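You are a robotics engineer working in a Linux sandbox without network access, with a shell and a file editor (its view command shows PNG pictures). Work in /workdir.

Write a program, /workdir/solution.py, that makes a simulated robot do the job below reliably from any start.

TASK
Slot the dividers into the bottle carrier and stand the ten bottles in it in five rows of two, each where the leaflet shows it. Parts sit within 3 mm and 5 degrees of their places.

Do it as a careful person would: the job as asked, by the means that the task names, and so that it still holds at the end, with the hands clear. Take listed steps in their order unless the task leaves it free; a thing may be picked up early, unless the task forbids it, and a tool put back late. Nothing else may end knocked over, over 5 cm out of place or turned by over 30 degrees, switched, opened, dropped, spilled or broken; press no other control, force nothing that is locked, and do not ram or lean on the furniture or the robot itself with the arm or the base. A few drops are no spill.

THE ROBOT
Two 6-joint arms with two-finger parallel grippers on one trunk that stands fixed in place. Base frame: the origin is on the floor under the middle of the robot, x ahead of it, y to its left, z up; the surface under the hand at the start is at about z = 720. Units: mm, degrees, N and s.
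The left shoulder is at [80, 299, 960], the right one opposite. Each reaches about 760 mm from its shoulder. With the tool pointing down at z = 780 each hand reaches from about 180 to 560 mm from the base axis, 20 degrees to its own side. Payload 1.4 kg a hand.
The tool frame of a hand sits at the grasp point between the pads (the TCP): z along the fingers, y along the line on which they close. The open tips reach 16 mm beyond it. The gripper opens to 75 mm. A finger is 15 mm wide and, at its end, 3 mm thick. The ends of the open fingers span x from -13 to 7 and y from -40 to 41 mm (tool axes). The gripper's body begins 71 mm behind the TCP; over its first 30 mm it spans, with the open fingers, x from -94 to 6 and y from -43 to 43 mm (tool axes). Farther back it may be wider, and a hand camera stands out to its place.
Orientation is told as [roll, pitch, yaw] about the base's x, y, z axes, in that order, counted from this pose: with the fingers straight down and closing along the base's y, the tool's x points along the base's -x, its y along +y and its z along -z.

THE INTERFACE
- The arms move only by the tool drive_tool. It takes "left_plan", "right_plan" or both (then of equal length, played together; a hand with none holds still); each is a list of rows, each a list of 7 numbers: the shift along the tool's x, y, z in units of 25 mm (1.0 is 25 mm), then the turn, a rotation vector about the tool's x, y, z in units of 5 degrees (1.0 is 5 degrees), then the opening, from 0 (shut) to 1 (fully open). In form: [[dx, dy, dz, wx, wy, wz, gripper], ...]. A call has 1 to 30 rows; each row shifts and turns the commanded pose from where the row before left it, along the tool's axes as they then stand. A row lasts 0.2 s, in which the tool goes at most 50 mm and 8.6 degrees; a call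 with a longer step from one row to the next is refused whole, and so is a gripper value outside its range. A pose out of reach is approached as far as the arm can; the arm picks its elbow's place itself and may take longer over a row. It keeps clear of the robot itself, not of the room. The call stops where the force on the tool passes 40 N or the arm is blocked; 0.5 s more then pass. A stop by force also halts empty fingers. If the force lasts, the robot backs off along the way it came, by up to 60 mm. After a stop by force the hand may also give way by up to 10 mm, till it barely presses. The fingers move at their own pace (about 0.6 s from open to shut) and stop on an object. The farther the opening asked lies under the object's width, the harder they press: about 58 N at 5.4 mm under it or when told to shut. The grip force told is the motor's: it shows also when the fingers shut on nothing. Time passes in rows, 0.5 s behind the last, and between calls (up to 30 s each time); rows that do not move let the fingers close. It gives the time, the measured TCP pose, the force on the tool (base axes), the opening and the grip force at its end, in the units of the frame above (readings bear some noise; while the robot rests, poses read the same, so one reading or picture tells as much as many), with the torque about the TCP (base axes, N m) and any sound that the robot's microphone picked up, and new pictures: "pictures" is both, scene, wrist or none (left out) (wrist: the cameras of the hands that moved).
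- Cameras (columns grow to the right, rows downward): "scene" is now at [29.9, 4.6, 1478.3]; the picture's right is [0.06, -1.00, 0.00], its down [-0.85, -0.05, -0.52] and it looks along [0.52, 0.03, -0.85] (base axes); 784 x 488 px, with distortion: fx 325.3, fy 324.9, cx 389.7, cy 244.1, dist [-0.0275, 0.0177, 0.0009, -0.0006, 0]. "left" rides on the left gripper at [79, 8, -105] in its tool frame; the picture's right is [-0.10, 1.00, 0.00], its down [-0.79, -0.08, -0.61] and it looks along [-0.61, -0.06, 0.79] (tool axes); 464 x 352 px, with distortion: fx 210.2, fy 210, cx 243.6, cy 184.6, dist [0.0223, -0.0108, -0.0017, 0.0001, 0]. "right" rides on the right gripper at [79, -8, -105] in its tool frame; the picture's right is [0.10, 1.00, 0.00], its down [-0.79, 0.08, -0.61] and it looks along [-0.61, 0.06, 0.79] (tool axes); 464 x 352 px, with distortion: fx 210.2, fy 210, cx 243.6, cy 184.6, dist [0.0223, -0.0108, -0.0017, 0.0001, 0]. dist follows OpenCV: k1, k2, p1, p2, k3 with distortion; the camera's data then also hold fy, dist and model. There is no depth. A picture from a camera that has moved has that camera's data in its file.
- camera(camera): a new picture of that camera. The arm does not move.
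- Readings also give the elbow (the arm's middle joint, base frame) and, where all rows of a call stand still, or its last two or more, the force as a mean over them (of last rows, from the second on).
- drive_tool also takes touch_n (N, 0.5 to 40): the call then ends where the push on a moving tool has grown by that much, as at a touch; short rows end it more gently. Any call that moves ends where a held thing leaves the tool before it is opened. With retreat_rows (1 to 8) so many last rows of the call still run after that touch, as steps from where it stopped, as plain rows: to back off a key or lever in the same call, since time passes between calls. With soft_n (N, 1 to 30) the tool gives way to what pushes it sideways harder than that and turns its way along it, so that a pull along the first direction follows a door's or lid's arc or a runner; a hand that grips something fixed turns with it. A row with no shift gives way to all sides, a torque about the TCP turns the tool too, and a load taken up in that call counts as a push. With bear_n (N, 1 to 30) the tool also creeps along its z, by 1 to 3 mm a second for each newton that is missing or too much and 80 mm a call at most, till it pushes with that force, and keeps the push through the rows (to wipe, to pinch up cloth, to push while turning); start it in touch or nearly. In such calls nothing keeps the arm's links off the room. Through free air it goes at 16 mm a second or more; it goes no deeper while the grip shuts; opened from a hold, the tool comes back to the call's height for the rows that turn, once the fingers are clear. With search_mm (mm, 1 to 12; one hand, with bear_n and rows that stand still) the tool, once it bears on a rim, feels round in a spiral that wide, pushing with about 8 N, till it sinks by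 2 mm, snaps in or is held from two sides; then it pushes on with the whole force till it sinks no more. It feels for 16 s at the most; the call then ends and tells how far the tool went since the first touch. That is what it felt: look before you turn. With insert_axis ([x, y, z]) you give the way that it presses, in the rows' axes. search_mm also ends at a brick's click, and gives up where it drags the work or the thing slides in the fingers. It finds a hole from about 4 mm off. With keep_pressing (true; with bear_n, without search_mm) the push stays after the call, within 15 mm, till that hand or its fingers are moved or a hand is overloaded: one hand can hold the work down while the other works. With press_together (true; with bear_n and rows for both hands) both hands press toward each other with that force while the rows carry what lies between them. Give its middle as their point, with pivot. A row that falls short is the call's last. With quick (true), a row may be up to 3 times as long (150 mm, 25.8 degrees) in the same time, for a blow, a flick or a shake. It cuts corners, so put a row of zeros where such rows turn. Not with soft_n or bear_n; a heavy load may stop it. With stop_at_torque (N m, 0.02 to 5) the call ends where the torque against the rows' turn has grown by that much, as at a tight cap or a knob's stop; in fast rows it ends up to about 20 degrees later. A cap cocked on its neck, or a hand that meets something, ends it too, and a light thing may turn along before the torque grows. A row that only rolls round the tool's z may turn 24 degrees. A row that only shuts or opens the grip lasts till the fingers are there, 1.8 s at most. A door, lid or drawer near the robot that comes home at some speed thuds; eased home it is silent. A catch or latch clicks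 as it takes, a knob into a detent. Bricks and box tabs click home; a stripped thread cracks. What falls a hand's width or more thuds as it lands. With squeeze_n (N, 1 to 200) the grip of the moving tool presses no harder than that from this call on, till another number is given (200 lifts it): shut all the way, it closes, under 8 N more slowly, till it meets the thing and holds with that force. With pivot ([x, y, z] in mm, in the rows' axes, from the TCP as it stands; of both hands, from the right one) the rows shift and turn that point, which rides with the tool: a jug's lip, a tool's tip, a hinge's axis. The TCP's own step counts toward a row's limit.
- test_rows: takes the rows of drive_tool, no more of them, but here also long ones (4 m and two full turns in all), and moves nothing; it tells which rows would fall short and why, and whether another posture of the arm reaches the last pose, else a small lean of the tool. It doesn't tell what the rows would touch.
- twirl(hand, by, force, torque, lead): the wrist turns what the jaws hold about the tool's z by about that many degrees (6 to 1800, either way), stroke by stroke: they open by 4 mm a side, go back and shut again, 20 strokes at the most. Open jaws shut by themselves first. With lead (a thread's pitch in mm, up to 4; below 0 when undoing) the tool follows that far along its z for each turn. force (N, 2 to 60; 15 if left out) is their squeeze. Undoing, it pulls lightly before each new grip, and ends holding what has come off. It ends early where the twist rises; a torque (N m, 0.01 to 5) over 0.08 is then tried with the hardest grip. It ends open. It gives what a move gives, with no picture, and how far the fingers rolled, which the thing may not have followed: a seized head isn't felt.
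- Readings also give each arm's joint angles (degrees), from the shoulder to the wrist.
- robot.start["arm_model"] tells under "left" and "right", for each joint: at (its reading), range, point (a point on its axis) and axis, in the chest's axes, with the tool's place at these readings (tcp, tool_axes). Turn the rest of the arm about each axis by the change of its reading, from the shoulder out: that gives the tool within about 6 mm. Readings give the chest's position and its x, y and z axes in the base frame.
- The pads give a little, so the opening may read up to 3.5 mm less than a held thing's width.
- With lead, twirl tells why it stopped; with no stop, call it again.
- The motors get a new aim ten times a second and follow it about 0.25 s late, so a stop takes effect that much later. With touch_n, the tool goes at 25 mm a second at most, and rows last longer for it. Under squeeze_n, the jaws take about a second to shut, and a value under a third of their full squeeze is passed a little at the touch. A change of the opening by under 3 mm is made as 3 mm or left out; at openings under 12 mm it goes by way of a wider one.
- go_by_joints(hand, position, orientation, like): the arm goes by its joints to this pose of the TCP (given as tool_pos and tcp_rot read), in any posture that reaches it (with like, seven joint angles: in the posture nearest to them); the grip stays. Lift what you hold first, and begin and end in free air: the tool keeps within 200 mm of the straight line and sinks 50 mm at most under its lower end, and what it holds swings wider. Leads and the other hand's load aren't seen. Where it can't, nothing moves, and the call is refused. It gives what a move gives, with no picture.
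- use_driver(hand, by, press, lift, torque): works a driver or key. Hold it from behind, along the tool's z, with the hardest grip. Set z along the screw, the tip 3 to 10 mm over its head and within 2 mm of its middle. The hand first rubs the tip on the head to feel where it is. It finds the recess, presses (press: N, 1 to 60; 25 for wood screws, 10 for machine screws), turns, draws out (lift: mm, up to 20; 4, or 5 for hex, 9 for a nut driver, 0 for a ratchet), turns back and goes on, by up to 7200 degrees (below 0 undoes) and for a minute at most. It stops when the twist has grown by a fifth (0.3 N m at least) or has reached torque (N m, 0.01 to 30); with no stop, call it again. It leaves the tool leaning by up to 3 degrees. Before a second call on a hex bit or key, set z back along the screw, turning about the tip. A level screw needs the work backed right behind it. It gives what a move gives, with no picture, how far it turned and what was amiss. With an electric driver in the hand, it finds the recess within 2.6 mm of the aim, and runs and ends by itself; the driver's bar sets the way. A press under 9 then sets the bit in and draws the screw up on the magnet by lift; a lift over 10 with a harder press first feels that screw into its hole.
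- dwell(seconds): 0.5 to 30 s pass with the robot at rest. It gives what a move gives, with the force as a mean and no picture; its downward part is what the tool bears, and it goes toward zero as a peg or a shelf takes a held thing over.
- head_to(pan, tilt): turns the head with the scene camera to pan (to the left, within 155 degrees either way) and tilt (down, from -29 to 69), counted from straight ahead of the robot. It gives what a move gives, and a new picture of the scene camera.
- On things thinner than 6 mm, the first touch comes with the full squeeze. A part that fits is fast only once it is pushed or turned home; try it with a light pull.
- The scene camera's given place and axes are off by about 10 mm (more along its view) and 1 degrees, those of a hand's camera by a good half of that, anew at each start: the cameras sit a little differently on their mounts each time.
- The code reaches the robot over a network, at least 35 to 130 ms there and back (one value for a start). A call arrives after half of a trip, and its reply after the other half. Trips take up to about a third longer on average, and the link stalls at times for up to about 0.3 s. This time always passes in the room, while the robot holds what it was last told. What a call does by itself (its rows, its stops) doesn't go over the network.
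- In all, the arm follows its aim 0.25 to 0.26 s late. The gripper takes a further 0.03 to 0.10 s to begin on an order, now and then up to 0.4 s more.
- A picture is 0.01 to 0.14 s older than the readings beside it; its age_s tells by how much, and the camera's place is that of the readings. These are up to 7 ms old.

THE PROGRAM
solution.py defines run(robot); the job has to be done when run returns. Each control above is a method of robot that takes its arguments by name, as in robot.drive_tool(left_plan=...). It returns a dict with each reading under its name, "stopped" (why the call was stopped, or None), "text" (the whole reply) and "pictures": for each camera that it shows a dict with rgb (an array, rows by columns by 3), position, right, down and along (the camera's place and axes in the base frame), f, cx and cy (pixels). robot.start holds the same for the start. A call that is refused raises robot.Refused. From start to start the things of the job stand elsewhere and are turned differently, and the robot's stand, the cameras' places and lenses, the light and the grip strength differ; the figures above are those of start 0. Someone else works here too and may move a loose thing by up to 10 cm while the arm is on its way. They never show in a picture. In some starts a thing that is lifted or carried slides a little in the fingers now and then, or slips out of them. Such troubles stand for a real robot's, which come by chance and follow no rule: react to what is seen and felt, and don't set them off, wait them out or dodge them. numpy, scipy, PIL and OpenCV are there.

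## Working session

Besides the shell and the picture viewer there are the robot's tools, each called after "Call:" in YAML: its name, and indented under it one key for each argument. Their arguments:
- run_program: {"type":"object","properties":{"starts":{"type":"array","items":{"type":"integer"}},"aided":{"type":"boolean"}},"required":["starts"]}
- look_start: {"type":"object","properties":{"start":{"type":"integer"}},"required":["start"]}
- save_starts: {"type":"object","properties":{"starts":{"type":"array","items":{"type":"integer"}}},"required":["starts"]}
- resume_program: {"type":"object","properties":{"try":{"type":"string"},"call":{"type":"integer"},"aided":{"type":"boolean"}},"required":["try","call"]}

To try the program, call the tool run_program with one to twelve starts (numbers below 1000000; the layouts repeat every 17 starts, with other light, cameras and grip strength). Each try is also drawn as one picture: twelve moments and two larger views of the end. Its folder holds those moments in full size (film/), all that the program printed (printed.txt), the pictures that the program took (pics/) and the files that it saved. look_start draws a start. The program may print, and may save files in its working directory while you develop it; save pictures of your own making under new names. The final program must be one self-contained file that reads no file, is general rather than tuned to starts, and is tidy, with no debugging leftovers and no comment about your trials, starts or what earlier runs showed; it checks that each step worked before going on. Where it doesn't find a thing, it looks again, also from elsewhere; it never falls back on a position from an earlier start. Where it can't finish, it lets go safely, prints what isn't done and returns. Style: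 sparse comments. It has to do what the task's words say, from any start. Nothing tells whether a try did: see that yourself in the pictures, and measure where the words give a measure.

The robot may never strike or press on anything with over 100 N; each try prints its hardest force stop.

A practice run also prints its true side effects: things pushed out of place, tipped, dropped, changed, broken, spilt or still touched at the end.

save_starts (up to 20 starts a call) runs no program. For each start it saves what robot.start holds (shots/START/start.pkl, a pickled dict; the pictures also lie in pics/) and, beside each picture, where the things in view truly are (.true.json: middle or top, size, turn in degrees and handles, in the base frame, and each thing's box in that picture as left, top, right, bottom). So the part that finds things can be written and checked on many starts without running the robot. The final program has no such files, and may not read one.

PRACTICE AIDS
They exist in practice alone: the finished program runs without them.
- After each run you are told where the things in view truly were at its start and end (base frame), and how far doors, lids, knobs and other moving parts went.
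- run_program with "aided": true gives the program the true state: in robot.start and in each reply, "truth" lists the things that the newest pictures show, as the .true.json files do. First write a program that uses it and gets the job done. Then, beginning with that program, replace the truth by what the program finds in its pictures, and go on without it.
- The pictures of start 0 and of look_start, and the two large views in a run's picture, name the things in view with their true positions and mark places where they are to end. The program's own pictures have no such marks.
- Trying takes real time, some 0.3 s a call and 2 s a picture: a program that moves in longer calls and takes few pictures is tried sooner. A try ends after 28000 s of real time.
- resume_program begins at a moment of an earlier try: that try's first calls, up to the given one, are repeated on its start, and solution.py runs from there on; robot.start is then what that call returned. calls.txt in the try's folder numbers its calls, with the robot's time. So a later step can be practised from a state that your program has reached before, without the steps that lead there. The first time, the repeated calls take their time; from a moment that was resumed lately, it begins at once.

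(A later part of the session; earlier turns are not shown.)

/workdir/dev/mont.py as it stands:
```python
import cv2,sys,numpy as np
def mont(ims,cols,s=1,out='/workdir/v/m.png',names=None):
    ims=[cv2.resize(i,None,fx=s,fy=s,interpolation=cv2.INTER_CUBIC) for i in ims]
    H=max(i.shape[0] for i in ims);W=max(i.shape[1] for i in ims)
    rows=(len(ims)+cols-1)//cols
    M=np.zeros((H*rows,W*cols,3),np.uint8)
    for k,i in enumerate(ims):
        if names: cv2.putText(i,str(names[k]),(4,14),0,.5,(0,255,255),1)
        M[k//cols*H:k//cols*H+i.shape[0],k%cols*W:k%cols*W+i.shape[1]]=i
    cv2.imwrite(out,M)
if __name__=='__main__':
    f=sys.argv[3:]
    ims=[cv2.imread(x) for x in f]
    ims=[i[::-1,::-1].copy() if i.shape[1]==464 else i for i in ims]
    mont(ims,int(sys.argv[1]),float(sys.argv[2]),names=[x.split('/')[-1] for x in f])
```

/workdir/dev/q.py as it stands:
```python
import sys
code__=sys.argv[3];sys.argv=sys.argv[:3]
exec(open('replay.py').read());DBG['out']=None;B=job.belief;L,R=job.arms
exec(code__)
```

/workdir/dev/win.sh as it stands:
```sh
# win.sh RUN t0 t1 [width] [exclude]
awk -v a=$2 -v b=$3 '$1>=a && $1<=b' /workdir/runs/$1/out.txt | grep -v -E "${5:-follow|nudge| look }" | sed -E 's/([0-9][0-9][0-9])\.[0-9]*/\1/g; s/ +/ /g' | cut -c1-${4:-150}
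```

```bash
cd /workdir/runs/015_start31; ls; grep -l -r "truly" . | head; cd ..; for d in 015*; do echo -n "$d "; grep FINAL $d/out.txt | sed -E 's/.*FINAL (\w+) \w+ \[ *([-0-9.]+) +([-0-9.]+) +([-0-9.]+) *\].*/\2 \3/' | awk '{printf "%.1f ", sqrt($1*$1+$2*$2)}'; echo; done; grep END 015*/out.txt; df -h /workdir | tail -1; du -sh /workdir/runs
```

```text
calls.pkl
calls.txt
film
film.png
out.txt
pics
printed.txt
solution.py
015_start31 0.7 0.3 0.6 0.6 1.7 1.4 1.5 0.9 1.0 0.1 1.1 0.2 1.0 0.5 
015_start32 1.0 0.8 1.0 1.0 0.4 1.0 0.9 1.6 1.0 0.1 1.5 0.7 1.1 1.2 
015_start33 1.0 1.0 0.4 0.6 1.9 1.7 1.7 1.2 0.6 0.5 0.6 0.9 0.4 0.7 
015_start34 0.7 1.1 0.9 1.3 1.0 0.9 0.3 0.9 1.1 1.9 1.5 1.2 0.6 1.1 
015_start35 0.9 1.1 0.7 0.4 1.5 1.3 1.9 1.0 0.9 1.5 1.5 0.7 0.7 1.4 
015_start36 1.0 0.9 0.9 0.5 2.1 1.6 1.1 0.6 0.1 1.1 1.2 1.4 1.1 0.7 
015_start37 0.9 1.0 0.6 0.4 0.8 0.5 1.6 1.5 0.5 0.8 0.5 0.8 1.2 0.9 
015_start38 0.8 0.6 0.3 0.5 0.6 0.8 1.6 0.5 0.4 0.8 0.9 1.4 0.6 1.3 
015_start39 213.2 272.6 332.5 392.8 525.0 234.6 288.6 364.0 509.1 402.6 202.1 478.1 297.9 194.1 
015_start40 0.9 0.8 0.7 0.5 2.3 1.6 1.6 1.1 0.8 0.2 0.6 1.5 0.8 1.7 
015_start41 0.9 0.8 0.9 0.7 1.1 1.1 0.5 1.2 0.9 1.2 0.3 1.5 1.6 0.9 
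015_start42 0.7 0.7 0.9 0.8 1.7 2.0 1.0 1.3 0.6 0.5 1.0 0.6 0.9 1.2 
015_start31/out.txt:832.9 END real 1256.42 cpu 101.93
015_start32/out.txt:992.0 END real 1491.78 cpu 136.03
015_start33/out.txt:1077.8 END real 1524.05 cpu 149.82
015_start34/out.txt:1045.7 END real 1586.83 cpu 144.37
015_start35/out.txt:834.6 END real 1251.8 cpu 97.13
015_start36/out.txt:936.1 END real 1343.58 cpu 115.91
015_start37/out.txt:930.2 END real 1347.04 cpu 132.55
015_start38/out.txt:843.7 END real 1286.47 cpu 106.77
015_start39/out.txt:333.6 END real 658.89 cpu 56.63
015_start40/out.txt:1038.8 END real 1497.67 cpu 133.19
015_start41/out.txt:889.0 END real 1351.63 cpu 123.6
015_start42/out.txt:1169.3 END real 1657.76 cpu 153.9
/dev/vda        252G   11G   71G  14% /
9.5G	/workdir/runs
```

```bash
cd /workdir/dev; bash win.sh 015_start40 60 135 170 'follow|nudge| look |shot'; echo; bash win.sh 015_start33 560 700 170 'follow|nudge| look |shot|travel'
```

```text
 61.3 steer [ 0.37 -1.24 1.75 0.12 0.1 -0.61]
 64.3 steer [ 0.18 -0.09 -0.97 -0.2 0.23 0.22]
 66.1 gripped 46.1 46.78 56.2
 68.3 hold 0.83 slid [-0.25 -0.3 -0.36] [-0.08 0.28 0. ] w 46.1 
 68.3 travel left room [ 7.99 24.9 ] via [411 192 954] [ 539 420 1009] [607 437 899] lack [(0, 29), (0, 24), (0, 0)]
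 75.1 locate left 0 0 0.0
 75.1 locate left 1.2 0 0.0
 75.1 hold 0.78 slid [0. 0.01 0.04] [ 0.02 -0.1 -0. ] w 46.1 
 75.1 STAND coral
 77.9 locate left 0 0 0.0
 77.9 locate left 1.2 0 0.0
 77.9 hold 0.79 slid [-0.06 0.02 0.03] [0.01 0.02 0. ] w 46.1 
 77.9 steer [ 1.63 0.36 -5.2 -0.31 -0.53 0.12]
 83.3 land left [ 9.24 3.71 11.66]
 83.3 TROUBLE the coral does not go down
 86.6 locate left 0 0 0.0
 86.6 locate left 1.2 0 0.0
 86.6 stock None []
 86.6 travel right room [60. 60.] via [ 390 -497 979] [ 370 -200 1000] [ 370 -200 1000] lack [(0, 0), (0, 0), (0, 0)]
 90.6 locate left 0 0 0.0
 90.6 locate left 1.2 0 0.0
 90.6 find divider 0 [517 253 724] [-0.21 -0.01 -8.43]
 90.6 find divider 0.67 [572 398 724] [ 0.35 0.05 -9.49]
 90.6 seek divider True 0.67 [572 398 759] [ 0. -0.01 1. ] true None
 90.6 stock 1 ['divider']
 90.6 travel right room [60. 60.] via [ 370 -202 1001] [ 260 -470 1000] [ 260 -470 1000] lack [(0, 0), (0, 0), (0, 0)]
 99.5 locate left 0 0 0.0
 99.5 locate left 1.2 0 0.0
 99.5 stock 0 ['divider']
 99.5 travel right room [60. 60.] via [ 260 -467 998] [ 455 -330 980] [ 455 -330 980] lack [(0, 0), (0, 0), (0, 0)]
103 locate left 0 0 0.0
103 locate left 1.2 0 0.0
103 stock 2 ['divider']
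103 travel right room [60. 60.] via [ 454 -331 981] [ 390 -500 980] [ 390 -500 980] lack [(0, 0), (0, 0), (0, 0)]
106 locate left 0 0 0.0
106 locate left 1.2 0 0.0
106 stock 3 ['divider']
106 travel right room [60. 60.] via [ 387 -498 978 ] [ 470 -430 960] [ 470 -430 960] lack [(0, 0), (0, 0), (0, 0)]
110 locate left 0 0 0.0
110 locate left 1.2 0 0.0
110 stock 5 ['divider']
110 travel right room [60. 60.] via [ 470 -433 960] [ 530 -260 960] [ 530 -260 960] lack [(0, 0), (0, 0), (0, 0)]
114 locate left 0 0 0.0
114 locate left 1.2 0 0.0
114 stock 4 ['divider']
114 travel right room [60. 60.] via [ 530 -259 962] [ 330 -330 980] [ 330 -330 980] lack [(0, 0), (0, 0), (0, 0)]
117 locate left 0 0 0.0
117 locate left 1.2 0 0.0
117 stock 6 ['divider']
117 STEP first divider 2 191
117 travel left room [19.07 28. ] via [614 437 890] [ 603 548 1008] [566 608 898] lack [(0, 0), (0, 0), (0, 32)]
122 locate left 0 0 0.0
122 locate left 1.2 0 0.0
122 hold 0.82 slid [-1.11 -0.15 -0.12] [-0.04 0.36 -0. ] w 46.1 
122 STAND coral
125 locate left 0 0 0.0
125 locate left 1.2 0 0.0
125 hold 0.81 slid [0.34 0.08 0.06] [ 0.04 -0.17 0. ] w 46.1 
125 steer [ 2.54 0.11 -2.81 -0.07 -0.63 0.17]
127 land left [-0.44 -1.99 1.01]
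132 STOOD coral [-1.4 -2.05 -0.07] 0.02 true None
132 STEP first divider 3 191
132 PICK divider [546 249 724] left merit 23.58 at [ 0. 0. 61.] tilt 35.0
132 travel left room [18.69 19.11] via [ 475 470 1012] [546 249 825] [546 249 825] lack [(0, 0), (0, 0), (0, 0)]

560 hold 0.63 slid [-1.58 -0.47 0.26] [-0.12 0.89 -0. ] w 46.3 
560 observer left [295 238 990] across -0.99 seen 0.38
571 hold 0.63 slid [ 0.9 -0.18 -0.33] [-0.07 -0.2 -0. ] w 46.3 
571 STAND blue
571 steer [ 2.16 2.68 4.14 0.68 -0.19 -0.31]
573 hold 0.63 slid [-0.12 -0.08 0.05] [-0.02 0.1 0. ] w 46.3 
573 steer [-0.11 0.14 2.87 -0.19 0.18 0.71]
576 find lilac 0 [ 560 -414 723] [-0.17 0.52 0. ]
576 hold 0.66 slid [-0.4 -2.69 -0.04] [-1.27 0.54 -0.02] w 46.3 
576 steer [ 1.21 3.4 0.85 1.43 -0.51 0.11]
580 find lilac 0 [ 560 -414 723] [-0.17 0.52 0. ]
580 hold 0.67 slid [0.69 0.01 0.01] [-0.01 -0.48 -0.01] w 46.3 
580 steer [-2.71 0.59 -0.57 0.47 0.61 1.28]
582 find lilac 0 [ 560 -414 723] [-0.17 0.52 0. ]
582 hold 0.64 slid [-0.07 -0.07 0. ] [-0.01 0.03 -0. ] w 46.3 
582 steer [-0.89 0.19 0.2 0.35 0.22 1.39]
586 find lilac 0 [ 560 -414 723] [-0.17 0.52 0. ]
586 hold 0.64 slid [-1.43 0.07 0.11] [0.01 0.7 0.02] w 46.3 
586 steer [ 4.24 -0.24 -1.42 0.05 -1.25 -0.12]
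588 find lilac 0 [ 560 -414 723] [-0.17 0.52 0. ]
588 hold 0.64 slid [-0.86 0.05 0.08] [0.02 0.43 0.01] w 46.3 
588 steer [ 1.9 0.14 1.4 0.11 -1.17 -0.13]
590 find lilac 0 [ 560 -414 723] [-0.17 0.52 0. ]
590 hold 0.66 slid [-0.47 0.05 0.06] [0.03 0.31 0.01] w 46.3 
590 steer [ 1.88 -0.09 1.03 -0.01 -1.42 -0.04]
592 find lilac 0 [ 560 -414 723] [-0.17 0.52 0. ]
592 hold 0.62 slid [ 0.09 0.06 -0.01] [ 0.02 -0. 0. ] w 46.3 
592 steer [ 1.68 -0.12 1.05 -0.01 -1.35 -0.02]
595 find lilac 0 [ 560 -414 723] [-0.17 0.52 0. ]
595 hold 0.62 slid [-0.02 0.07 -0. ] [0.03 0.04 0. ] w 46.3 
595 steer [ 1.74 -0.16 1. -0.04 -1.41 -0.02]
597 find lilac 0 [ 560 -414 723] [-0.17 0.52 0. ]
597 hold 0.61 slid [-0.65 0.03 -0.06] [0.03 0.36 0.01] w 46.3 
597 steer [ 1.87 0.46 0.83 0.04 -1.69 0.08]
599 find lilac 0 [ 560 -414 723] [-0.17 0.52 0. ]
599 hold 0.64 slid [-0.02 0.01 -0. ] [ 0.03 -0.01 0. ] w 46.3 
599 steer [ 1.86 0.51 0.84 0.01 -1.71 0.1 ]
601 find lilac 0 [ 560 -414 723] [-0.17 0.53 0. ]
601 hold 0.65 slid [-0.04 0.05 0.03] [0.01 0.05 0. ] w 46.3 
601 steer [ 1.94 0.34 0.8 -0.15 -1.75 0.45]
604 find lilac 0 [ 560 -414 723] [-0.17 0.53 0. ]
604 hold 0.67 slid [ 0.13 0.02 -0.06] [ 0.01 -0.03 -0. ] w 46.3 
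604 steer [ 0.9 1.47 0.43 -0.06 -1.55 0.87]
606 land left [-0.14 -0.33 0.59]
611 find lilac 0 [ 560 -414 723] [-0.17 0.53 0. ]
611 STOOD blue [ 1.1 3.55 -0.07] 0.05 true None
611 STEP blue bottle 2 3.72
611 PICK blue [523 52.24 730 ] right merit 0.92 at [ -1.93 -2.3 108] tilt 63.0
623 find lilac 0 [ 560 -414 723] [-0.17 0.53 0. ]
623 steer [ 2.39 -3.73 5.89 0.15 -0.97 -0.67]
626 steer [-1.91 -0.07 0.26 0.98 0.58 0.05]
629 steer [-0.21 -0.97 1.21 -0.06 0.04 -0.28]
631 gripped 45.4 48.86 57.5
633 REPLY drive_tool stopped in row 10 (right hand): the held thing left the tool; the commanded pose is now the measured one {'stopped in row 10 (right hand)': 'the held
634 TROUBLE stopped in row 10 (right hand): the held thing left the tool; the commanded pose is now the measured one
638 find blue 0.78 [524 51.36 730] [-0. 0.01 0. ]
638 seek blue True 0.78 [524 51.2 799] [ 0. -0. 1.] true None
638 stock None ['blue']
649 stock 1 []
649 STEP blue bottle 3 3.57
649 PICK blue [524 51.26 730] right merit -3.12 at [ -1.03 -2.82 109] tilt 56.0
662 steer [ 3.8 2.92 2.59 0.58 -0.71 -0.18]
666 steer [-1.86 1.45 -4.37 0.2 0.44 0.28]
668 steer [ 1.44 -0.38 -0.94 -0.22 -0.67 0.16]
670 gripped 45.8 48.86 58.4
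673 hold 0.68 slid [1.15 1.78 0.81] [ 0.55 -0.36 -0. ] w 45.8 
677 locate left 0 161 0.62
677 find lilac 0 [ 560 -413 723] [-0.14 0.49 0. ]
677 hold 0.62 slid [-0.19 -0.41 -0.03] [-0.02 0.02 0. ] w 45.8 
677 STAND blue
677 steer [ 0.04 2.08 0.65 -0.08 -0.08 0.31]
681 locate left 0 168 0.61
681 find lilac 0 [ 560 -413 723] [-0.14 0.49 0. ]
681 hold 0.62 slid [0.11 0.47 0.05] [ 0.13 -0.03 -0. ] w 45.8 
681 steer [-1.97 0.16 -0.85 0.07 0.22 0.03]
685 find lilac 0 [ 560 -413 723] [-0.14 0.49 0. ]
685 hold 0.64 slid [0.02 0.04 0.02] [ 0.08 -0.03 -0. ] w 45.8 
685 steer [ 2.14 -0.33 -1.73 0. -0.5 0.13]
688 locate left 0 158 0.61
688 find lilac 0 [ 560 -413 723] [-0.14 0.49 0. ]
688 hold 0.67 slid [0.03 0.1 0.01] [ 0.05 -0.02 -0. ] w 45.8 
688 steer [ 0.17 -0.11 -0.02 0.03 -0.1 0.14]
691 land left [ 0.44 -0.52 0.57]
695 find lilac 0 [ 560 -413 723] [-0.14 0.49 0. ]
695 STOOD blue [-0.75 -1.08 -0.14] 0.06 true None
695 STEP coral bottle 1 519
```

```bash
cd /workdir/dev; bash win.sh 015_start40 20 58 190 'follow|nudge|travel' | head -30; for d in ../runs/01[2345]*; do echo -n "$(basename $d) "; awk '$1<50' $d/out.txt | grep "find divider" | awk '{printf "%s@%d ", $4,$1}'; echo; done; python replay.py 015_start40 3,4 1.3 lsw
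```

```text
 25.6 look carr:70 blac:71 pink:79 gree:76 blue:84 cora:70 lila:77 purp:66 whit:75 yell:78 grey:74
 25.6 shot 3 call 20
 25.6 find divider 0.77 [552 299 724] [ -0.56 -0.06 -10.13]
 25.6 find divider 0.72 [561 349 723] [-0.34 0. -9.96]
 25.6 find divider 0.7 [548 249 723] [-0.83 -0.1 -9.91]
 25.6 find divider 0 [0. 0. 0.] [0. 0. 0.]
 44.3 look carr:65 blac:70 pink:73 gree:78 blue:82 cora:73 lila:75 purp:73 whit:70 yell:76 grey:76 divi:71 divi:75 divi:68
 44.3 shot 4 call 25
 44.3 find divider 0.56 [517 253 724] [-0.21 -0.02 -8.45]
 44.3 STEP first divider 1 190
 44.3 spot [610 440 720] 27.14 27.14
 44.3 PICK coral [422 261 723] left merit 27.14 at [ -2.95 -0.52 138] tilt 56.0
012_start18 0.81@24 0.78@24 0.77@24 0.75@24 
012_start19 
012_start21 0.76@24 0.76@24 0.75@24 0.74@24 
012_start22 0.8@25 0.77@25 0.75@25 0.73@25 
012_start23 0.78@24 0.78@24 0.74@24 0.72@24 
012_start24 0.83@24 0.78@24 0.77@24 0.74@24 
012_start25 0.79@24 0.77@24 0.75@24 0.75@24 
012_start26 0.8@24 0.79@24 0.73@24 0.72@24 
012_start27 0.8@24 0.76@24 0.76@24 0.71@24 
012_start29 0.83@24 0.78@24 0.78@24 0.76@24 
013_start18 0.8@24 0.77@24 0.76@24 0@24 0.77@42 
013_start19 0.81@25 0.78@25 0.78@25 0.74@25 
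013_start21 0.78@24 0.77@24 0.77@24 0.72@24 
013_start24 0.83@24 0.77@24 0.76@24 0.7@24 
013_start25 0.81@24 0.76@24 0.75@24 0.73@24 
013_start27 0.8@24 0.76@24 0.75@24 0.73@24 
014_start19 0.82@25 0.77@25 0.75@25 0.74@25 
014_start21 0.78@24 0.75@24 0.73@24 0.73@24 
014_start24 0.82@23 0.78@23 0.74@23 0.7@23 
014_start25 0.81@24 0.75@24 0.75@24 0.72@24 
014_start28 0.77@25 0.76@25 0.75@25 0.75@25 
014_start30 0.81@24 0.74@24 0.74@24 0.65@24 
015_start31 0.77@24 0.76@24 0.74@24 0.75@24 
015_start32 0.8@24 0.75@24 0.73@24 0.72@24 
015_start33 0.81@26 0.75@26 0.74@26 0.74@26 
015_start34 0.82@25 0.77@25 0.75@25 0.73@25 
015_start35 0.78@25 0.76@25 0.74@25 0.74@25 
015_start36 0.8@24 0.77@24 0.76@24 0.73@24 
015_start37 0.8@24 0.79@24 0.77@24 0.73@24 
015_start38 0.78@24 0.77@24 0.74@24 0.73@24 
015_start39 0.81@24 0.75@24 0.75@24 0.74@24 
015_start40 0.77@25 0.72@25 0.7@25 0@25 0.56@44 
015_start41 0.81@24 0.74@24 0.74@24 0.73@24 
015_start42 0.82@26 0.76@26 0.74@26 0.74@26 
```

```bash
cd /workdir; cat src/c_vision.py
```

```text
# ---------------------------------------------------------------- seeing

SEEN, SWELL = 0.42, 0.8


class View:
    """One picture and the frame of the camera that took it."""

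    def __init__(self, picture, camera):
        self.picture, self.camera, self.rgb = picture, camera, np.asarray(picture["rgb"])
        self.size = np.array(self.rgb.shape[1::-1])

    @cached_property
    def light(self):
        return cv2.GaussianBlur((self.rgb.astype(np.float32) / 255) ** 2.2 + 0.01, (0, 0), 0.6)

    @cached_property
    def gradients(self):
        """Slopes of brightness and of two hues, taken in linear light so that blur does not shift an edge."""
        around = cv2.GaussianBlur(self.light, (0, 0), 6)
        balance = around.mean(2, keepdims=True) / around
        mix = np.float32([[0.33, 0.9, 0.45], [0.34, -0.9, 0.45], [0.33, 0, -0.9]])
        return [cv2.Scharr(self.light, -1, *order) * balance @ mix for order in ((1, 0), (0, 1))]

    @cached_property
    def gain(self):
        return 0.8 / cv2.GaussianBlur(self.light.mean(2), (0, 0), 1.5)

    @cached_property
    def colours(self):
        image = np.log(cv2.GaussianBlur(self.rgb.astype(np.float32), (0, 0), 0.8) + 12)
        r, g, b = np.moveaxis(image, 2, 0)
        return np.dstack([r - g, b - g, image.max(2) - np.log(140)])

    @cached_property
    def edge_maps(self):
        """For each of twelve directions, how near a pixel lies to an edge across that direction."""
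        gx, gy = (cv2.GaussianBlur(g, (0, 0), 0.7) for g in self.gradients)
        maps = []
        for a in np.arange(12) * 15 * DEG:
            c, s = float(np.cos(a)), float(np.sin(a))
            across, along = norm(gx * c + gy * s, axis=2), norm(gy * c - gx * s, axis=2)
            sides = [cv2.warpAffine(across, np.float32([[1, 0, k * c], [0, 1, k * s]]), across.shape[::-1]) for k in (-1, 1)]
            ridge = edge_strength(across, along, self.gain) * (across >= np.maximum(*sides))
            maps.append(cv2.GaussianBlur(cv2.dilate(ridge, np.ones((3, 3))), (0, 0), 0.9))
        return np.array(maps)

    def project(self, points):
        p, local = self.picture, apply(inv(self.camera.pose), points)
        depth = np.maximum(local[..., 2], 1)
        x, y = local[..., 0] / depth, local[..., 1] / depth
        r = np.minimum(x * x + y * y, 3)
        k1, k2, p1, p2, k3 = p.get("dist", (0,) * 5)
        s = 1 + r * (k1 + r * (k2 + r * k3))
        u, v = np.clip(x, -2, 2), np.clip(y, -2, 2)
        return np.stack([p["f"] * (x * s + 2 * p1 * u * v + p2 * (r + 2 * u * u)) + p["cx"],
                         p.get("fy", p["f"]) * (y * s + 2 * p2 * u * v + p1 * (r + 2 * v * v)) + p["cy"]], -1)

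    def inside(self, uv):
        return ((uv > 3) & (uv < self.size - 4)).all(-1)

    def pixels(self, uv):
        uv = np.clip(uv + 0.5, 0, self.size - 1).astype(int)
        return uv[..., 1], uv[..., 0]

    def likeness(self, uv, colour):
        off = (self.colours[self.pixels(uv)] - colour[0]) / colour[1]
        return 1 / (1 + ((off ** 2).sum(-1) / 9) ** 2)

    def spread(self, lines, eye, step):
        """Points about step pixels apart on the edges, with their tangents and brighter sides."""
        a, b, bright = np.moveaxis(lines, 1, 0)
        ends = np.r_[0, np.cumsum(norm(unit(a - eye) - unit(b - eye), axis=1) * self.picture["f"] / step + 1e-9)]
        at = np.interp(np.arange(0.5, ends[-1]), ends, np.arange(len(ends)))
        i = at.astype(int)
        near, far = (at - i) * norm(a - eye, axis=1)[i], (i + 1 - at) * norm(b - eye, axis=1)[i]
        return a[i] + (b - a)[i] * (near / (near + far))[:, None], unit(b - a)[i], bright[i]

    def trace(self, points, tangents, bright, swell=0):
        """Pixels, normals and polarities of edge points, and their motion along the normal for a twist and a swell."""
        uv = self.project(points)
        slope = (self.project(points[:, None] + 0.01 * np.eye(3)) - uv[:, None]) * 100
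        t = unit((slope * tangents[:, :, None]).sum(1))
        normals = np.stack([t[:, 1], -t[:, 0]], 1)
        d = (slope * normals[:, None]).sum(2)
        return uv, normals, np.sign((d * bright).sum(1)), np.c_[d, np.cross(points, d), (d * swell).sum(1)]

    def candidates(self, uv, normals, polarity, reach):
        """Offsets and strengths of the clearest edges along each normal."""
        s = np.arange(-reach - 0.5, reach + 0.51, 0.5)
        n, t = normals[:, None], normals[:, None, ::-1] * (-1, 1)
        grids = [(uv[:, None] + s[:, None] * n + o * t).astype(np.float32) for o in (-1.5, 0, 1.5)]
        gx, gy = (sum(cv2.remap(g, m, None, cv2.INTER_CUBIC) for m in grids) / 3 for g in self.gradients)
        signed = gx * n[..., :1] + gy * n[..., 1:]
        across, along = norm(signed, axis=2), norm(gx * t[..., :1] + gy * t[..., 1:], axis=2)
        a, b, c = across[:, :-2], across[:, 1:-1], across[:, 2:]
        peak = (b > a) & (b >= c) & (signed[:, 1:-1, 0] * polarity[:, None] >= 0)
        strength = peak * edge_strength(across, along, cv2.remap(self.gain, grids[1], None, cv2.INTER_LINEAR))[:, 1:-1]
        offset = peak * (s[1:-1] + 0.25 * (a - c) / np.minimum(a - 2 * b + c, -1e-6))
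        best = np.argsort(-strength, 1)[:, :3 + min(reach // 6, 4)]
        return np.take_along_axis(offset, best, 1), np.take_along_axis(strength, best, 1)


def edge_strength(across, along, gain):
    e = (gain * np.maximum(across - 1.5 * along, 0)) ** 2
    return e / (e + 4)


def sector_of(x, y):
    return (np.arctan2(y, x) / DEG / 15).round().astype(int) % 12


def assign(expected, offsets, strengths, sigma):
    """Soft choice among edge candidates: offset, weight and log likelihood of each point."""
    w = strengths * np.exp(-0.5 * np.minimum(((offsets - expected[..., None]) / sigma) ** 2, 60))
    total = w.sum(-1)
    return (w * offsets).sum(-1) / (total + 1e-12), total / (total + 0.15), np.log1p(total / 0.15)


def best_match(A, offsets, strengths, weight, wide):
    """The likeliest motion A z of the edge points, for z drawn from a unit normal."""
    A, offsets, strengths, weight = (np.float32(v) for v in (A, offsets, strengths, weight))
    z = np.float32(np.random.default_rng(0).normal(size=(300 if wide > 8 else 60 if wide else 1, A.shape[1])))
    z[0] = 0
    sigmas = (4, 3, 3) * (wide > 8) + (2, 2, 1.5) * (wide > 0) + (1.3, 1, 0.8, 0.7, 0.7)
    for i, sigma in enumerate(sigmas):
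        m, w, gain = assign(z @ A.T, offsets, strengths, sigma)
        keep = np.argsort(0.5 * (z * z).sum(1) - gain @ weight)[:max(6, int(len(z) * (0.6 if i else 1)))]
        w = w[keep] * weight / sigma ** 2
        z = np.linalg.solve((A.T * w[:, None]) @ A + np.eye(len(A.T), dtype="f"), ((w * m[keep]) @ A)[..., None])[..., 0]
    return A @ z[0]


class Frame:
    """An uncertain pose relative to a parent; its errors are mm and degrees in its own axes."""

    def __init__(self, belief, local, parent=None):
        self.belief, self.local, self.parent = belief, local, parent
        self.slot = belief.add(self, 6)

    @property
    def pose(self):
        return self.parent.pose @ self.local if self.parent else self.local

    @property
    def at(self):
        return self.pose[:3, 3]

    def correct(self, error):
        self.local = self.local @ pose(turn(error[3:]), error[:3])

    def motion(self):
        M = self.parent.motion() if self.parent else np.zeros((6, len(self.belief.cov)))
        R = self.pose[:3, :3]
        M[:, self.slot] = np.hstack([np.vstack([R, 0 * R]), twists(R.T, self.at)])
        return M

    def loosen(self, spread, axes=None, anew=False):
        """Adds doubt, given along the frame's own axes or those of another pose."""
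        R = np.eye(3) if axes is None else self.pose[:3, :3].T @ axes[:3, :3]
        self.belief.loosen(self.slot, np.kron(np.eye(2), R) * spread, anew)

    def put(self, T, parent, spread, axes=np.eye(4)):
        self.parent, self.local = parent, inv(parent.pose) @ T if parent else T
        self.loosen(spread, axes, anew=True)


class Thing(Frame):
    def __init__(self, belief, name, shape):
        super().__init__(belief, np.eye(4))
        self.name, self.shape, self.known, self.sure = name, shape, False, True
        self.cap_evidence = None

    def motion(self):
        M = super().motion()
        if self.shape.round:
            M[:, self.slot.stop - 1] = 0
        return M

    @property
    def middle(self):
        return apply(self.pose, self.shape.middle)

    def solids(self):
        return self.shape.solids @ inv(self.pose)


class Belief:
    """The Kalman filter over all frames."""

    def __init__(self):
        self.frames, self.cov, self.things, self.arms = [], np.zeros((0, 0)), [], []

    def add(self, frame, size):
        self.frames.append(frame)
        self.cov = np.pad(self.cov, (0, size))
        return slice(len(self.cov) - size, len(self.cov))

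    def loosen(self, slot, root, anew=False):
        if anew:
            self.cov[slot] = self.cov[:, slot] = 0
        self.cov[slot, slot] += root @ root.T

    def save(self):
        return [f.local for f in self.frames], self.cov.copy()

    def restore(self, saved, error=None):
        self.cov = saved[1].copy()
        for frame, local in zip(self.frames, saved[0]):
            frame.local = local
            if error is not None:
                frame.correct(error[frame.slot])

    def screens(self, thing, view, riders=True):
        """Solids that may hide the thing in that view; riders are the things that stand in it."""
        others = [t for t in self.things if t.known and t is not thing and (riders or t.parent is not thing)]
        return np.vstack([t.solids() for t in others] +
                         [a.solids()[:6 if a.camera is view.camera else None] for a in self.arms])

    def outline(self, shape, T, view, screens, step=4):
        """The edge points in sight. Shading makes a round thing look thicker or thinner: that is its swell."""
        eye = apply(inv(T), view.camera.at)
        local, tangents, bright = view.spread(shape.edges(eye), eye, step)
        points = apply(T, local)
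        ok = view.inside(view.project(points))
        ok[ok] = ~shape.hides(eye, local[ok]) & ~hidden(screens, view.camera.at, points[ok], 2)
        swell = SWELL * shape.round * unit(local * (1, 1, 0))
        return points[ok], *(v[ok] @ T[:3, :3].T for v in (tangents, bright, swell))

    def match(self, pairs, trace, fresh=False, trust=1.0):
        """Iterated update from the edges that trace(frame, view) expects. Gives their number and the share found."""
        saved, error = self.save(), np.zeros(len(self.cov))
        for attempt in range(4):
            parts = [(frame, view, *trace(frame, view)) for frame, view in pairs]
            parts = [p for p in parts if len(p[2]) >= 6]
            if not parts:
                self.restore(saved)
                return 0, 0.0
            J = np.vstack([d[:, :6] @ (frame.motion() - view.camera.motion()) for frame, view, _, _, _, d in parts])
            weight = np.concatenate([np.full(len(p[2]), min(0.5, 40 / len(p[2]))) for p in parts])
            used = np.flatnonzero(abs(J).max(0) > 1e-9)
            values, vectors = np.linalg.eigh(self.cov[np.ix_(used, used)])
            A = J[:, used] @ vectors * np.sqrt(abs(values))
            A = A @ np.linalg.eigh(A.T @ A)[1][:, -14:]
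            doubt = 0 if attempt else float(np.percentile(norm(A, axis=1), 80))
            doubt *= doubt > 1
            found = [view.candidates(uv, n, sign, int(min(4 + 2.5 * doubt, 50))) for _, view, uv, n, sign, _ in parts]
            offsets, strengths = (np.vstack(c) for c in zip(*found))
            moved = best_match(A, offsets, strengths, weight, doubt)
            m, w, _ = assign(moved, offsets, strengths, 0.7)
            if fresh and not attempt:
                pairs[0][0].loosen((60, 60, 0, 0, 0, 20), np.eye(4))
                saved = self.save()
            swells = block_diag(*(p[5][:, 6:] for p in parts))
            JW, SW = (M.T * (trust * w * weight / 0.5 ** 2) for M in (J, swells))
            JW -= JW @ swells @ np.linalg.solve(np.eye(len(parts)) + SW @ swells, SW)
            cov = np.linalg.solve(np.eye(len(error)) + self.cov @ (JW @ J), self.cov)
            error = cov @ (JW @ (m + J @ error))
            self.restore(saved, error)
            if abs(moved).max() < 1.5:
                break
        self.cov = (cov + cov.T) / 2
        return len(w), float(np.average(w, weights=weight))

    def tracer(self, pairs, step=4):
        screens = {pair: self.screens(*pair) for pair in pairs}
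        return lambda thing, view: view.trace(*self.outline(thing.shape, thing.pose, view, screens[thing, view], step))

    def locate(self, view):
        """Roughly places a hand's camera by all things at once. Tells whether the view can be trusted."""
        pairs = [(t, view) for t in self.things if t.known and t.parent not in self.arms]
        trace, saved, arm = self.tracer(pairs, 6), self.save(), view.camera.parent
        for doubt, need in ((0, 0.55), (1.2, 0.62)):
            arm.doubt(doubt)
            count, share = self.match(pairs, trace, trust=0.1)
            log('    locate', arm.name, doubt, count, share) if share < 0.62 or doubt else 0 #dbg
            if count >= 40 and share >= need or arm.calibrated and count >= 20 and share >= 0.7:
                arm.calibrated = True
                return True
            self.restore(saved)
        return arm.calibrated

    def colour_share(self, thing, views):
        likeness = []
        for view in views:
            points = apply(thing.pose, thing.shape.painted(apply(inv(thing.pose), view.camera.at)))
            uv = view.project(points)
            ok = view.inside(uv) & ~hidden(self.screens(thing, view), view.camera.at, points, 2)
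            likeness += list(view.likeness(uv[ok], thing.shape.colour))
        return np.mean(likeness) if len(likeness) > 3 else 0.7

    def seam_share(self, thing, views):
        """How clearly the seam of a bottle's cap shows where it is expected."""
        found = [0] * 4
        for view in views:
            edges = self.outline(thing.shape, thing.pose, view, self.screens(thing, view), 3)
            seam = edges[2].any(1)
            if seam.any():
                uv, normals, polarity, _ = view.trace(*(e[seam] for e in edges))
                found += list(assign(np.zeros(len(uv)), *view.candidates(uv, normals, polarity, 4), 1)[1])
        return np.mean(found)

    def fit(self, thing, views, fresh=False):
        """Updates the thing if the pictures show it about where it is believed to be.

        Gives the quality of the match, or None if too little of the thing is in sight."""
        saved, pairs = self.save(), [(thing, view) for view in views]
        count, share = self.match(pairs, self.tracer(pairs), fresh)
        colour = 1 if thing.parent in self.arms else (0.3 if fresh else 0.45) + self.colour_share(thing, views)
        quality = share * min(colour, 1) if count >= 15 else None
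        if (quality or 0) < SEEN:
            self.restore(saved)
        return quality

    def scan(self, thing, views, stances, centre, reach):
        """The best poses of the thing, in one of the stances, within reach (in x and y) of the centre."""
        shape, screens, found = thing.shape, [self.screens(thing, v, riders=False) for v in views], []
        grid = box(np.arange(-38, 40, 4), np.arange(-38, 40, 4), (0,))
        tiles = box(*(c + 80 * (np.arange(n) - (n - 1) / 2) for c, n in zip(centre, np.ceil(np.divide(reach, 40)))), (0,))
        for tile, stance in product(tiles, stances):
            T, paint = pose(p=tile) @ stance, []
            for view, screen in zip(views, screens):
                if view.inside(view.project(T[:3, 3] + box((-60, 60), (-60, 60), (0, 80)))).any():
                    points = apply(T, shape.painted(apply(inv(T), view.camera.at)))
                    points = points[view.inside(view.project(points)) & ~hidden(screen, view.camera.at, points, 0)]
                    paint.append(view.likeness(view.project(grid[:, None] + points), shape.colour))
            paint = np.hstack(paint + [np.zeros((len(grid), 1))]).mean(1)
            moves, paint = grid[paint > 0.5], paint[paint > 0.5]
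            if not len(moves):
                continue
            edges = [np.zeros((len(moves), 6))]
            for view, screen in zip(views, screens):
                points, tangents, bright, _ = self.outline(shape, T, view, screen, 10 if shape is CARRIER else 5)
                normals = view.trace(points, tangents, bright)[1]
                edges.append(view.edge_maps[(sector_of(*normals.T), *view.pixels(view.project(moves[:, None] + points)))])
            score = np.hstack(edges).mean(1) * np.minimum(1, 0.2 + paint)
            while score.max() > 0.3:
                found.append((score.max(), pose(p=moves[score.argmax()]) @ T))
                score[norm(moves - moves[score.argmax()], axis=1) < 25] = 0
        best = []
        for _, T in sorted(found, key=lambda f: -f[0]):
            if len(best) < 8 and all(norm(T[:3, 3] - other[:3, 3]) > 14 for other in best):
                best.append(T)
        return best

    def hunt(self, thing, views, centre, reach):
        """The best poses of a bottle that lies or leans in any way, found by a random search."""
        shape, rng, cell = thing.shape, np.random.default_rng(0), 14
        ranges = [np.arange(c - r - 70, c + r + 70, cell) for c, r in zip(centre, reach)] + [TABLE + cell * np.arange(1, 12)]
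        grid, size = box(*ranges), [len(r) for r in ranges]
        shown = [~np.hstack([hidden(self.screens(thing, v), v.camera.at, part, 0) for part in np.array_split(grid, 20)])
                 & v.inside(v.project(grid)) for v in views]

        def cells(points):
            return np.ravel_multi_index(((points - grid[0]) / cell).round().astype(int).T, size, mode="clip").T

        def rest(axes):
            return TABLE + shape.radius * norm(axes[:, :2], axis=1) + shape.middle[2] * abs(axes[:, 2])

        def score(middles, axes):
            total = -0.03 * np.maximum(rest(axes) - 5 - middles[:, 2], 0) - (axes[:, 2] > np.cos(10 * DEG))
            for view, seen in zip(views, shown):
                outline, within = shape.silhouettes(middles, axes, view.camera.at)
                uv = view.project(outline)
                du, dv = np.diff(uv, axis=1).T
                edges = view.edge_maps[(sector_of(dv.T, -du.T), *view.pixels((uv[:, 1:] + uv[:, :-1]) / 2))]
                total += (seen[cells(outline[:, 1:])] * (edges - 0.2)).mean(1)
                total += 0.6 * (seen[cells(within)] * (view.likeness(view.project(within), shape.colour) - 0.55)).mean(1)
            return total

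        odds = np.exp(4 * sum(seen * (v.likeness(v.project(grid), shape.colour) - 0.5) for v, seen in zip(views, shown)))
        odds = np.maximum(odds - 1, 1e-9)
        flat = np.arange(16000) % 2
        middles = rng.choice(grid, len(flat), p=odds / odds.sum()) + rng.uniform(-7, 7, (len(flat), 3))
        axes = unit(rng.normal(size=middles.shape) * (1 - np.outer(flat, UP)))
        middles[:, 2] = np.where(flat, rest(axes) + 2, np.maximum(middles[:, 2], rest(axes)))
        scores = score(middles, axes)
        for count, step in zip(np.geomspace(400, 40, 16).astype(int), np.geomspace(9, 1.5, 16)):
            keep = np.argsort(-scores)[:count]
            moves = step * rng.normal(size=(2, 12, count, 3)) * np.linspace(0, 1.2, 12)[:, None, None]
            middles = (middles[keep] + moves[0]).reshape(-1, 3)
            axes = unit(axes[keep] * np.where(np.arange(12) == 1, -1, 1)[:, None, None] + moves[1] / 60).reshape(-1, 3)
            scores = score(middles, axes)
            best = scores.reshape(12, count).argmax(0) * count + np.arange(count)
            middles, axes, scores = middles[best], axes[best], scores[best]
        found = []
        for i in np.argsort(-scores):
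            if scores[i] > 0.1 and all(norm(middles[i] - middles[j]) + 60 * norm(axes[i] - axes[j]) > 15 for j in found):
                found.append(i)
        return [pose(turn(180 * unit(axes[i] + UP)), middles[i] - shape.middle[2] * axes[i]) for i in found[:8]]

    def choose(self, thing, views, poses, spread, need=0.5, parent=None):
        """Fits the thing from each of the poses and keeps the best match, if that is good enough."""
        saved, before, best = self.save(), thing.parent, (need, None)
        for T in poses:
            thing.put(T, parent, spread)
            quality = self.fit(thing, views, fresh=parent is None) or 0
            if quality > best[0] and not self.overlaps(thing):
                best = quality, self.save()
            self.restore(saved)
        if best[1] is None:
            thing.parent = before
            return 0
        self.restore(best[1])
        thing.known = True
        return best[0]

    def overlaps(self, thing):
        points = apply(thing.pose, thing.shape.skin)
        for other in self.things:
            if other.known and other is not thing:
                if norm(other.middle - thing.middle) < 20 or heights(other.solids(), points).max(1).min() < -5.5:
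                    return True
        return False
```

View /workdir/v/m.png

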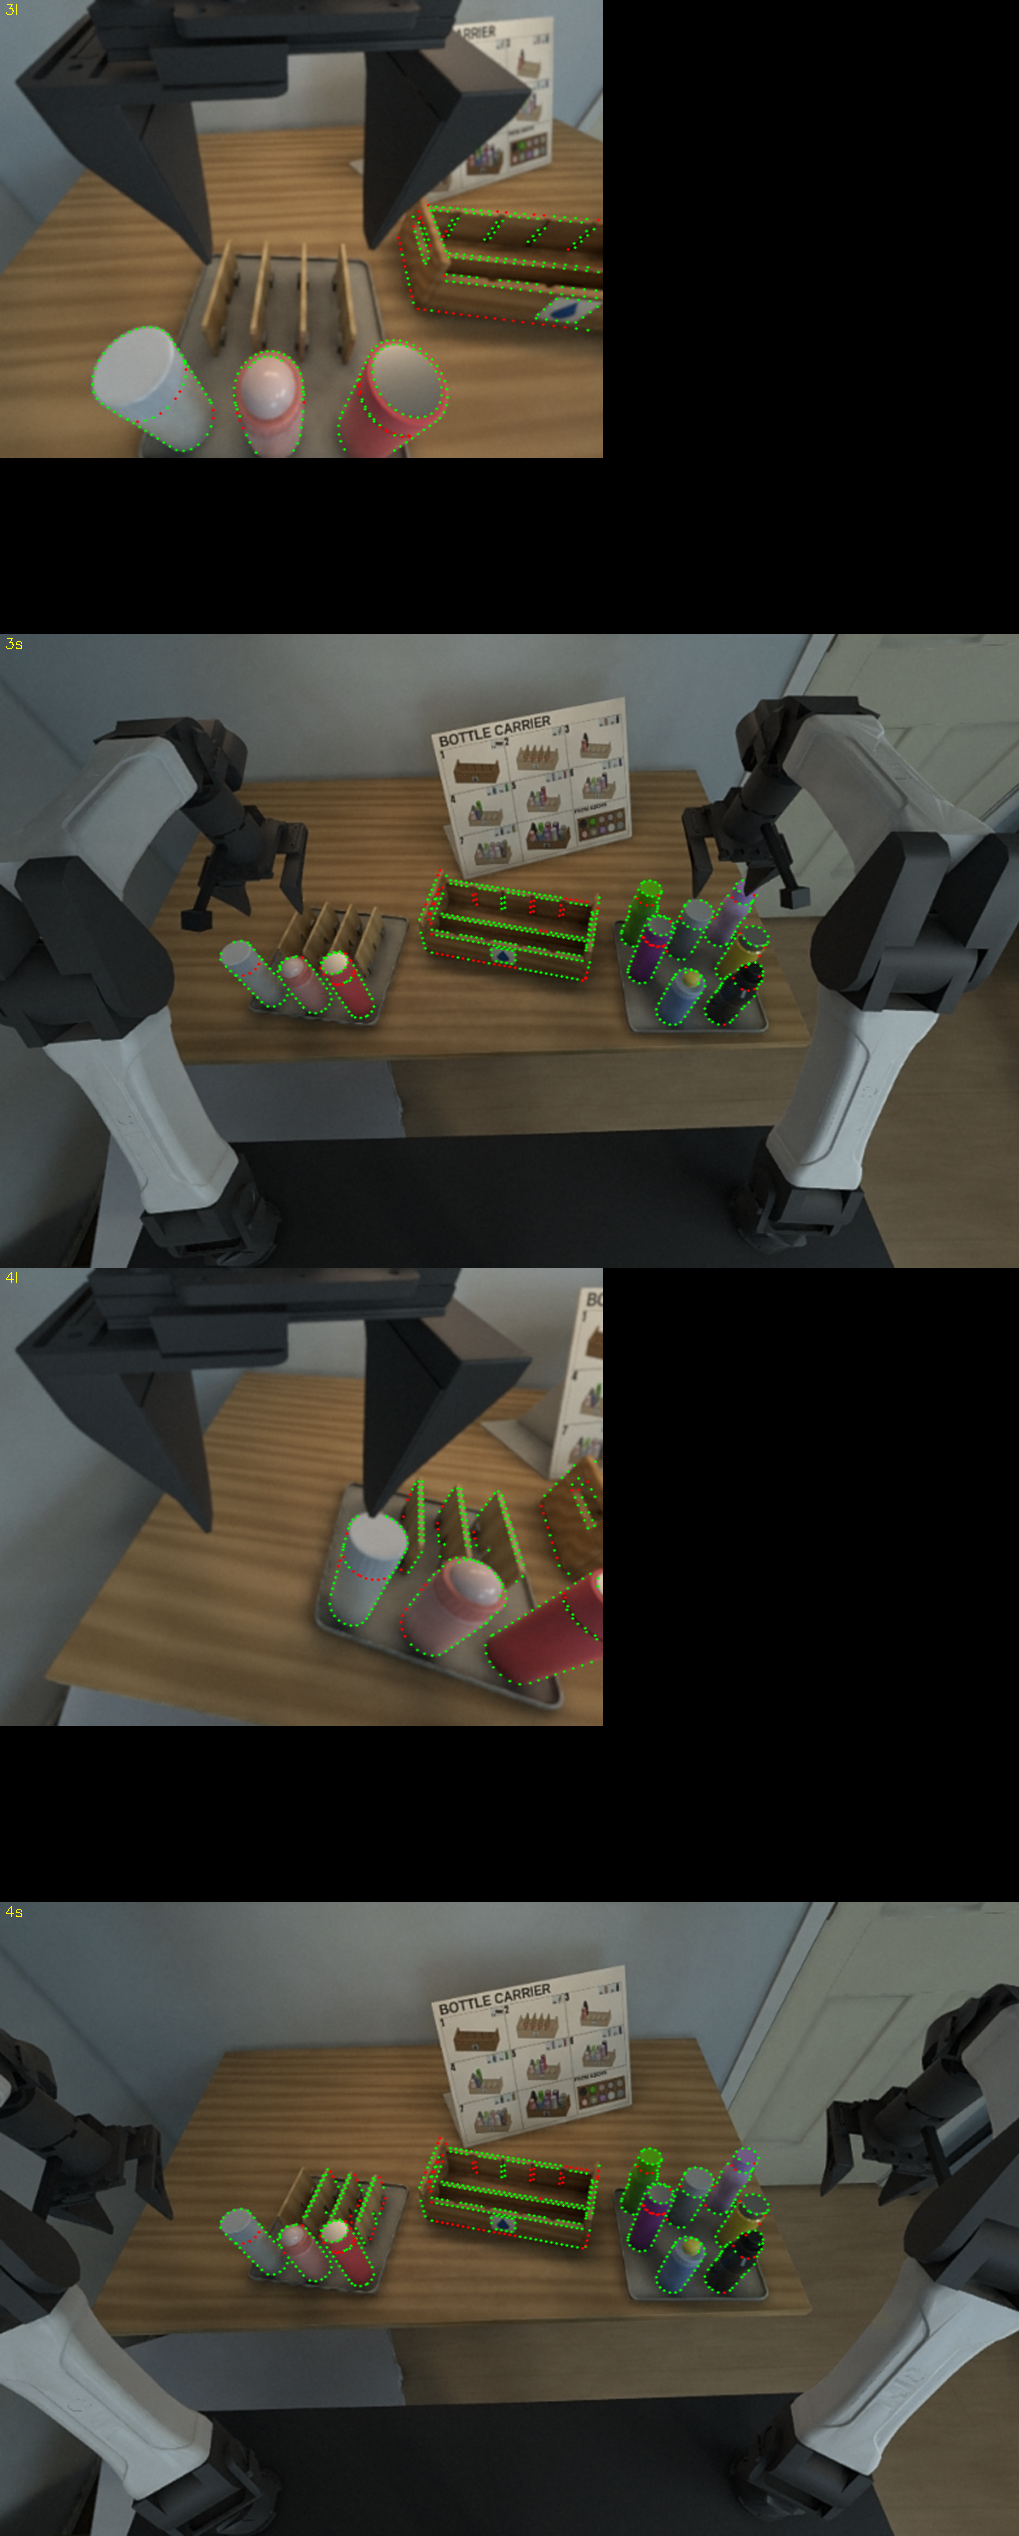

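```bash
cd /workdir/dev; for s in 3 4; do python q.py 015_start40 $s "
t=[d for d in job.dividers if not d.known][0]
for T in B.scan(t,job.views,stances(t)[0],*EVERYWHERE):
    sv=B.save(); q=B.choose(t,job.views,[T],stances(t)[1],0.1); print(T[:2,3],turn_of(T[:3,:3])[2].round(),round(q,2),t.at); B.restore(sv); t.known=False
sv=B.save(); print('true',B.choose(t,job.views,[pose(turn([0,0,-10]),[570,398,724])],stances(t)[1],0.1),t.at, B.colour_share(t,job.views))
" 2>&1 | tail -10; done
```

```text
[540. 354.] -12.0 0.68 [545.53 351.28 723.97]
[564. 350.] -8.0 0.74 [561.1  349.37 723.9 ]
[544. 302.] -12.0 0.77 [552.9  299.86 724.31]
[560. 298.] -12.0 0.76 [552.98 299.89 724.28]
[528. 406.] -8.0 0 [0. 0. 0.]
[504. 310.] -12.0 0.67 [505.48 308.5  724.1 ]
[544. 250.] -12.0 0.7 [548.48 249.57 724.  ]
[520. 354.] -4.0 0.64 [498.75 359.38 723.9 ]
true 0.6844708692791693 [571.65 398.42 724.61] 0.9864947606171953
[564. 350.] -8.0 0 [0. 0. 0.]
[544. 250.] -8.0 0 [0. 0. 0.]
[552. 302.] -12.0 0 [0. 0. 0.]
[528. 306.] -12.0 0 [0. 0. 0.]
[508. 258.] -12.0 0.56 [517.71 253.65 724.38]
[592. 346.] -8.0 0 [0. 0. 0.]
[508. 310.] -16.0 0 [0. 0. 0.]
[ 540. -174.] -16.0 0 [0. 0. 0.]
true 0.746511463718301 [571.75 398.84 724.02] 0.9840272347858189
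```

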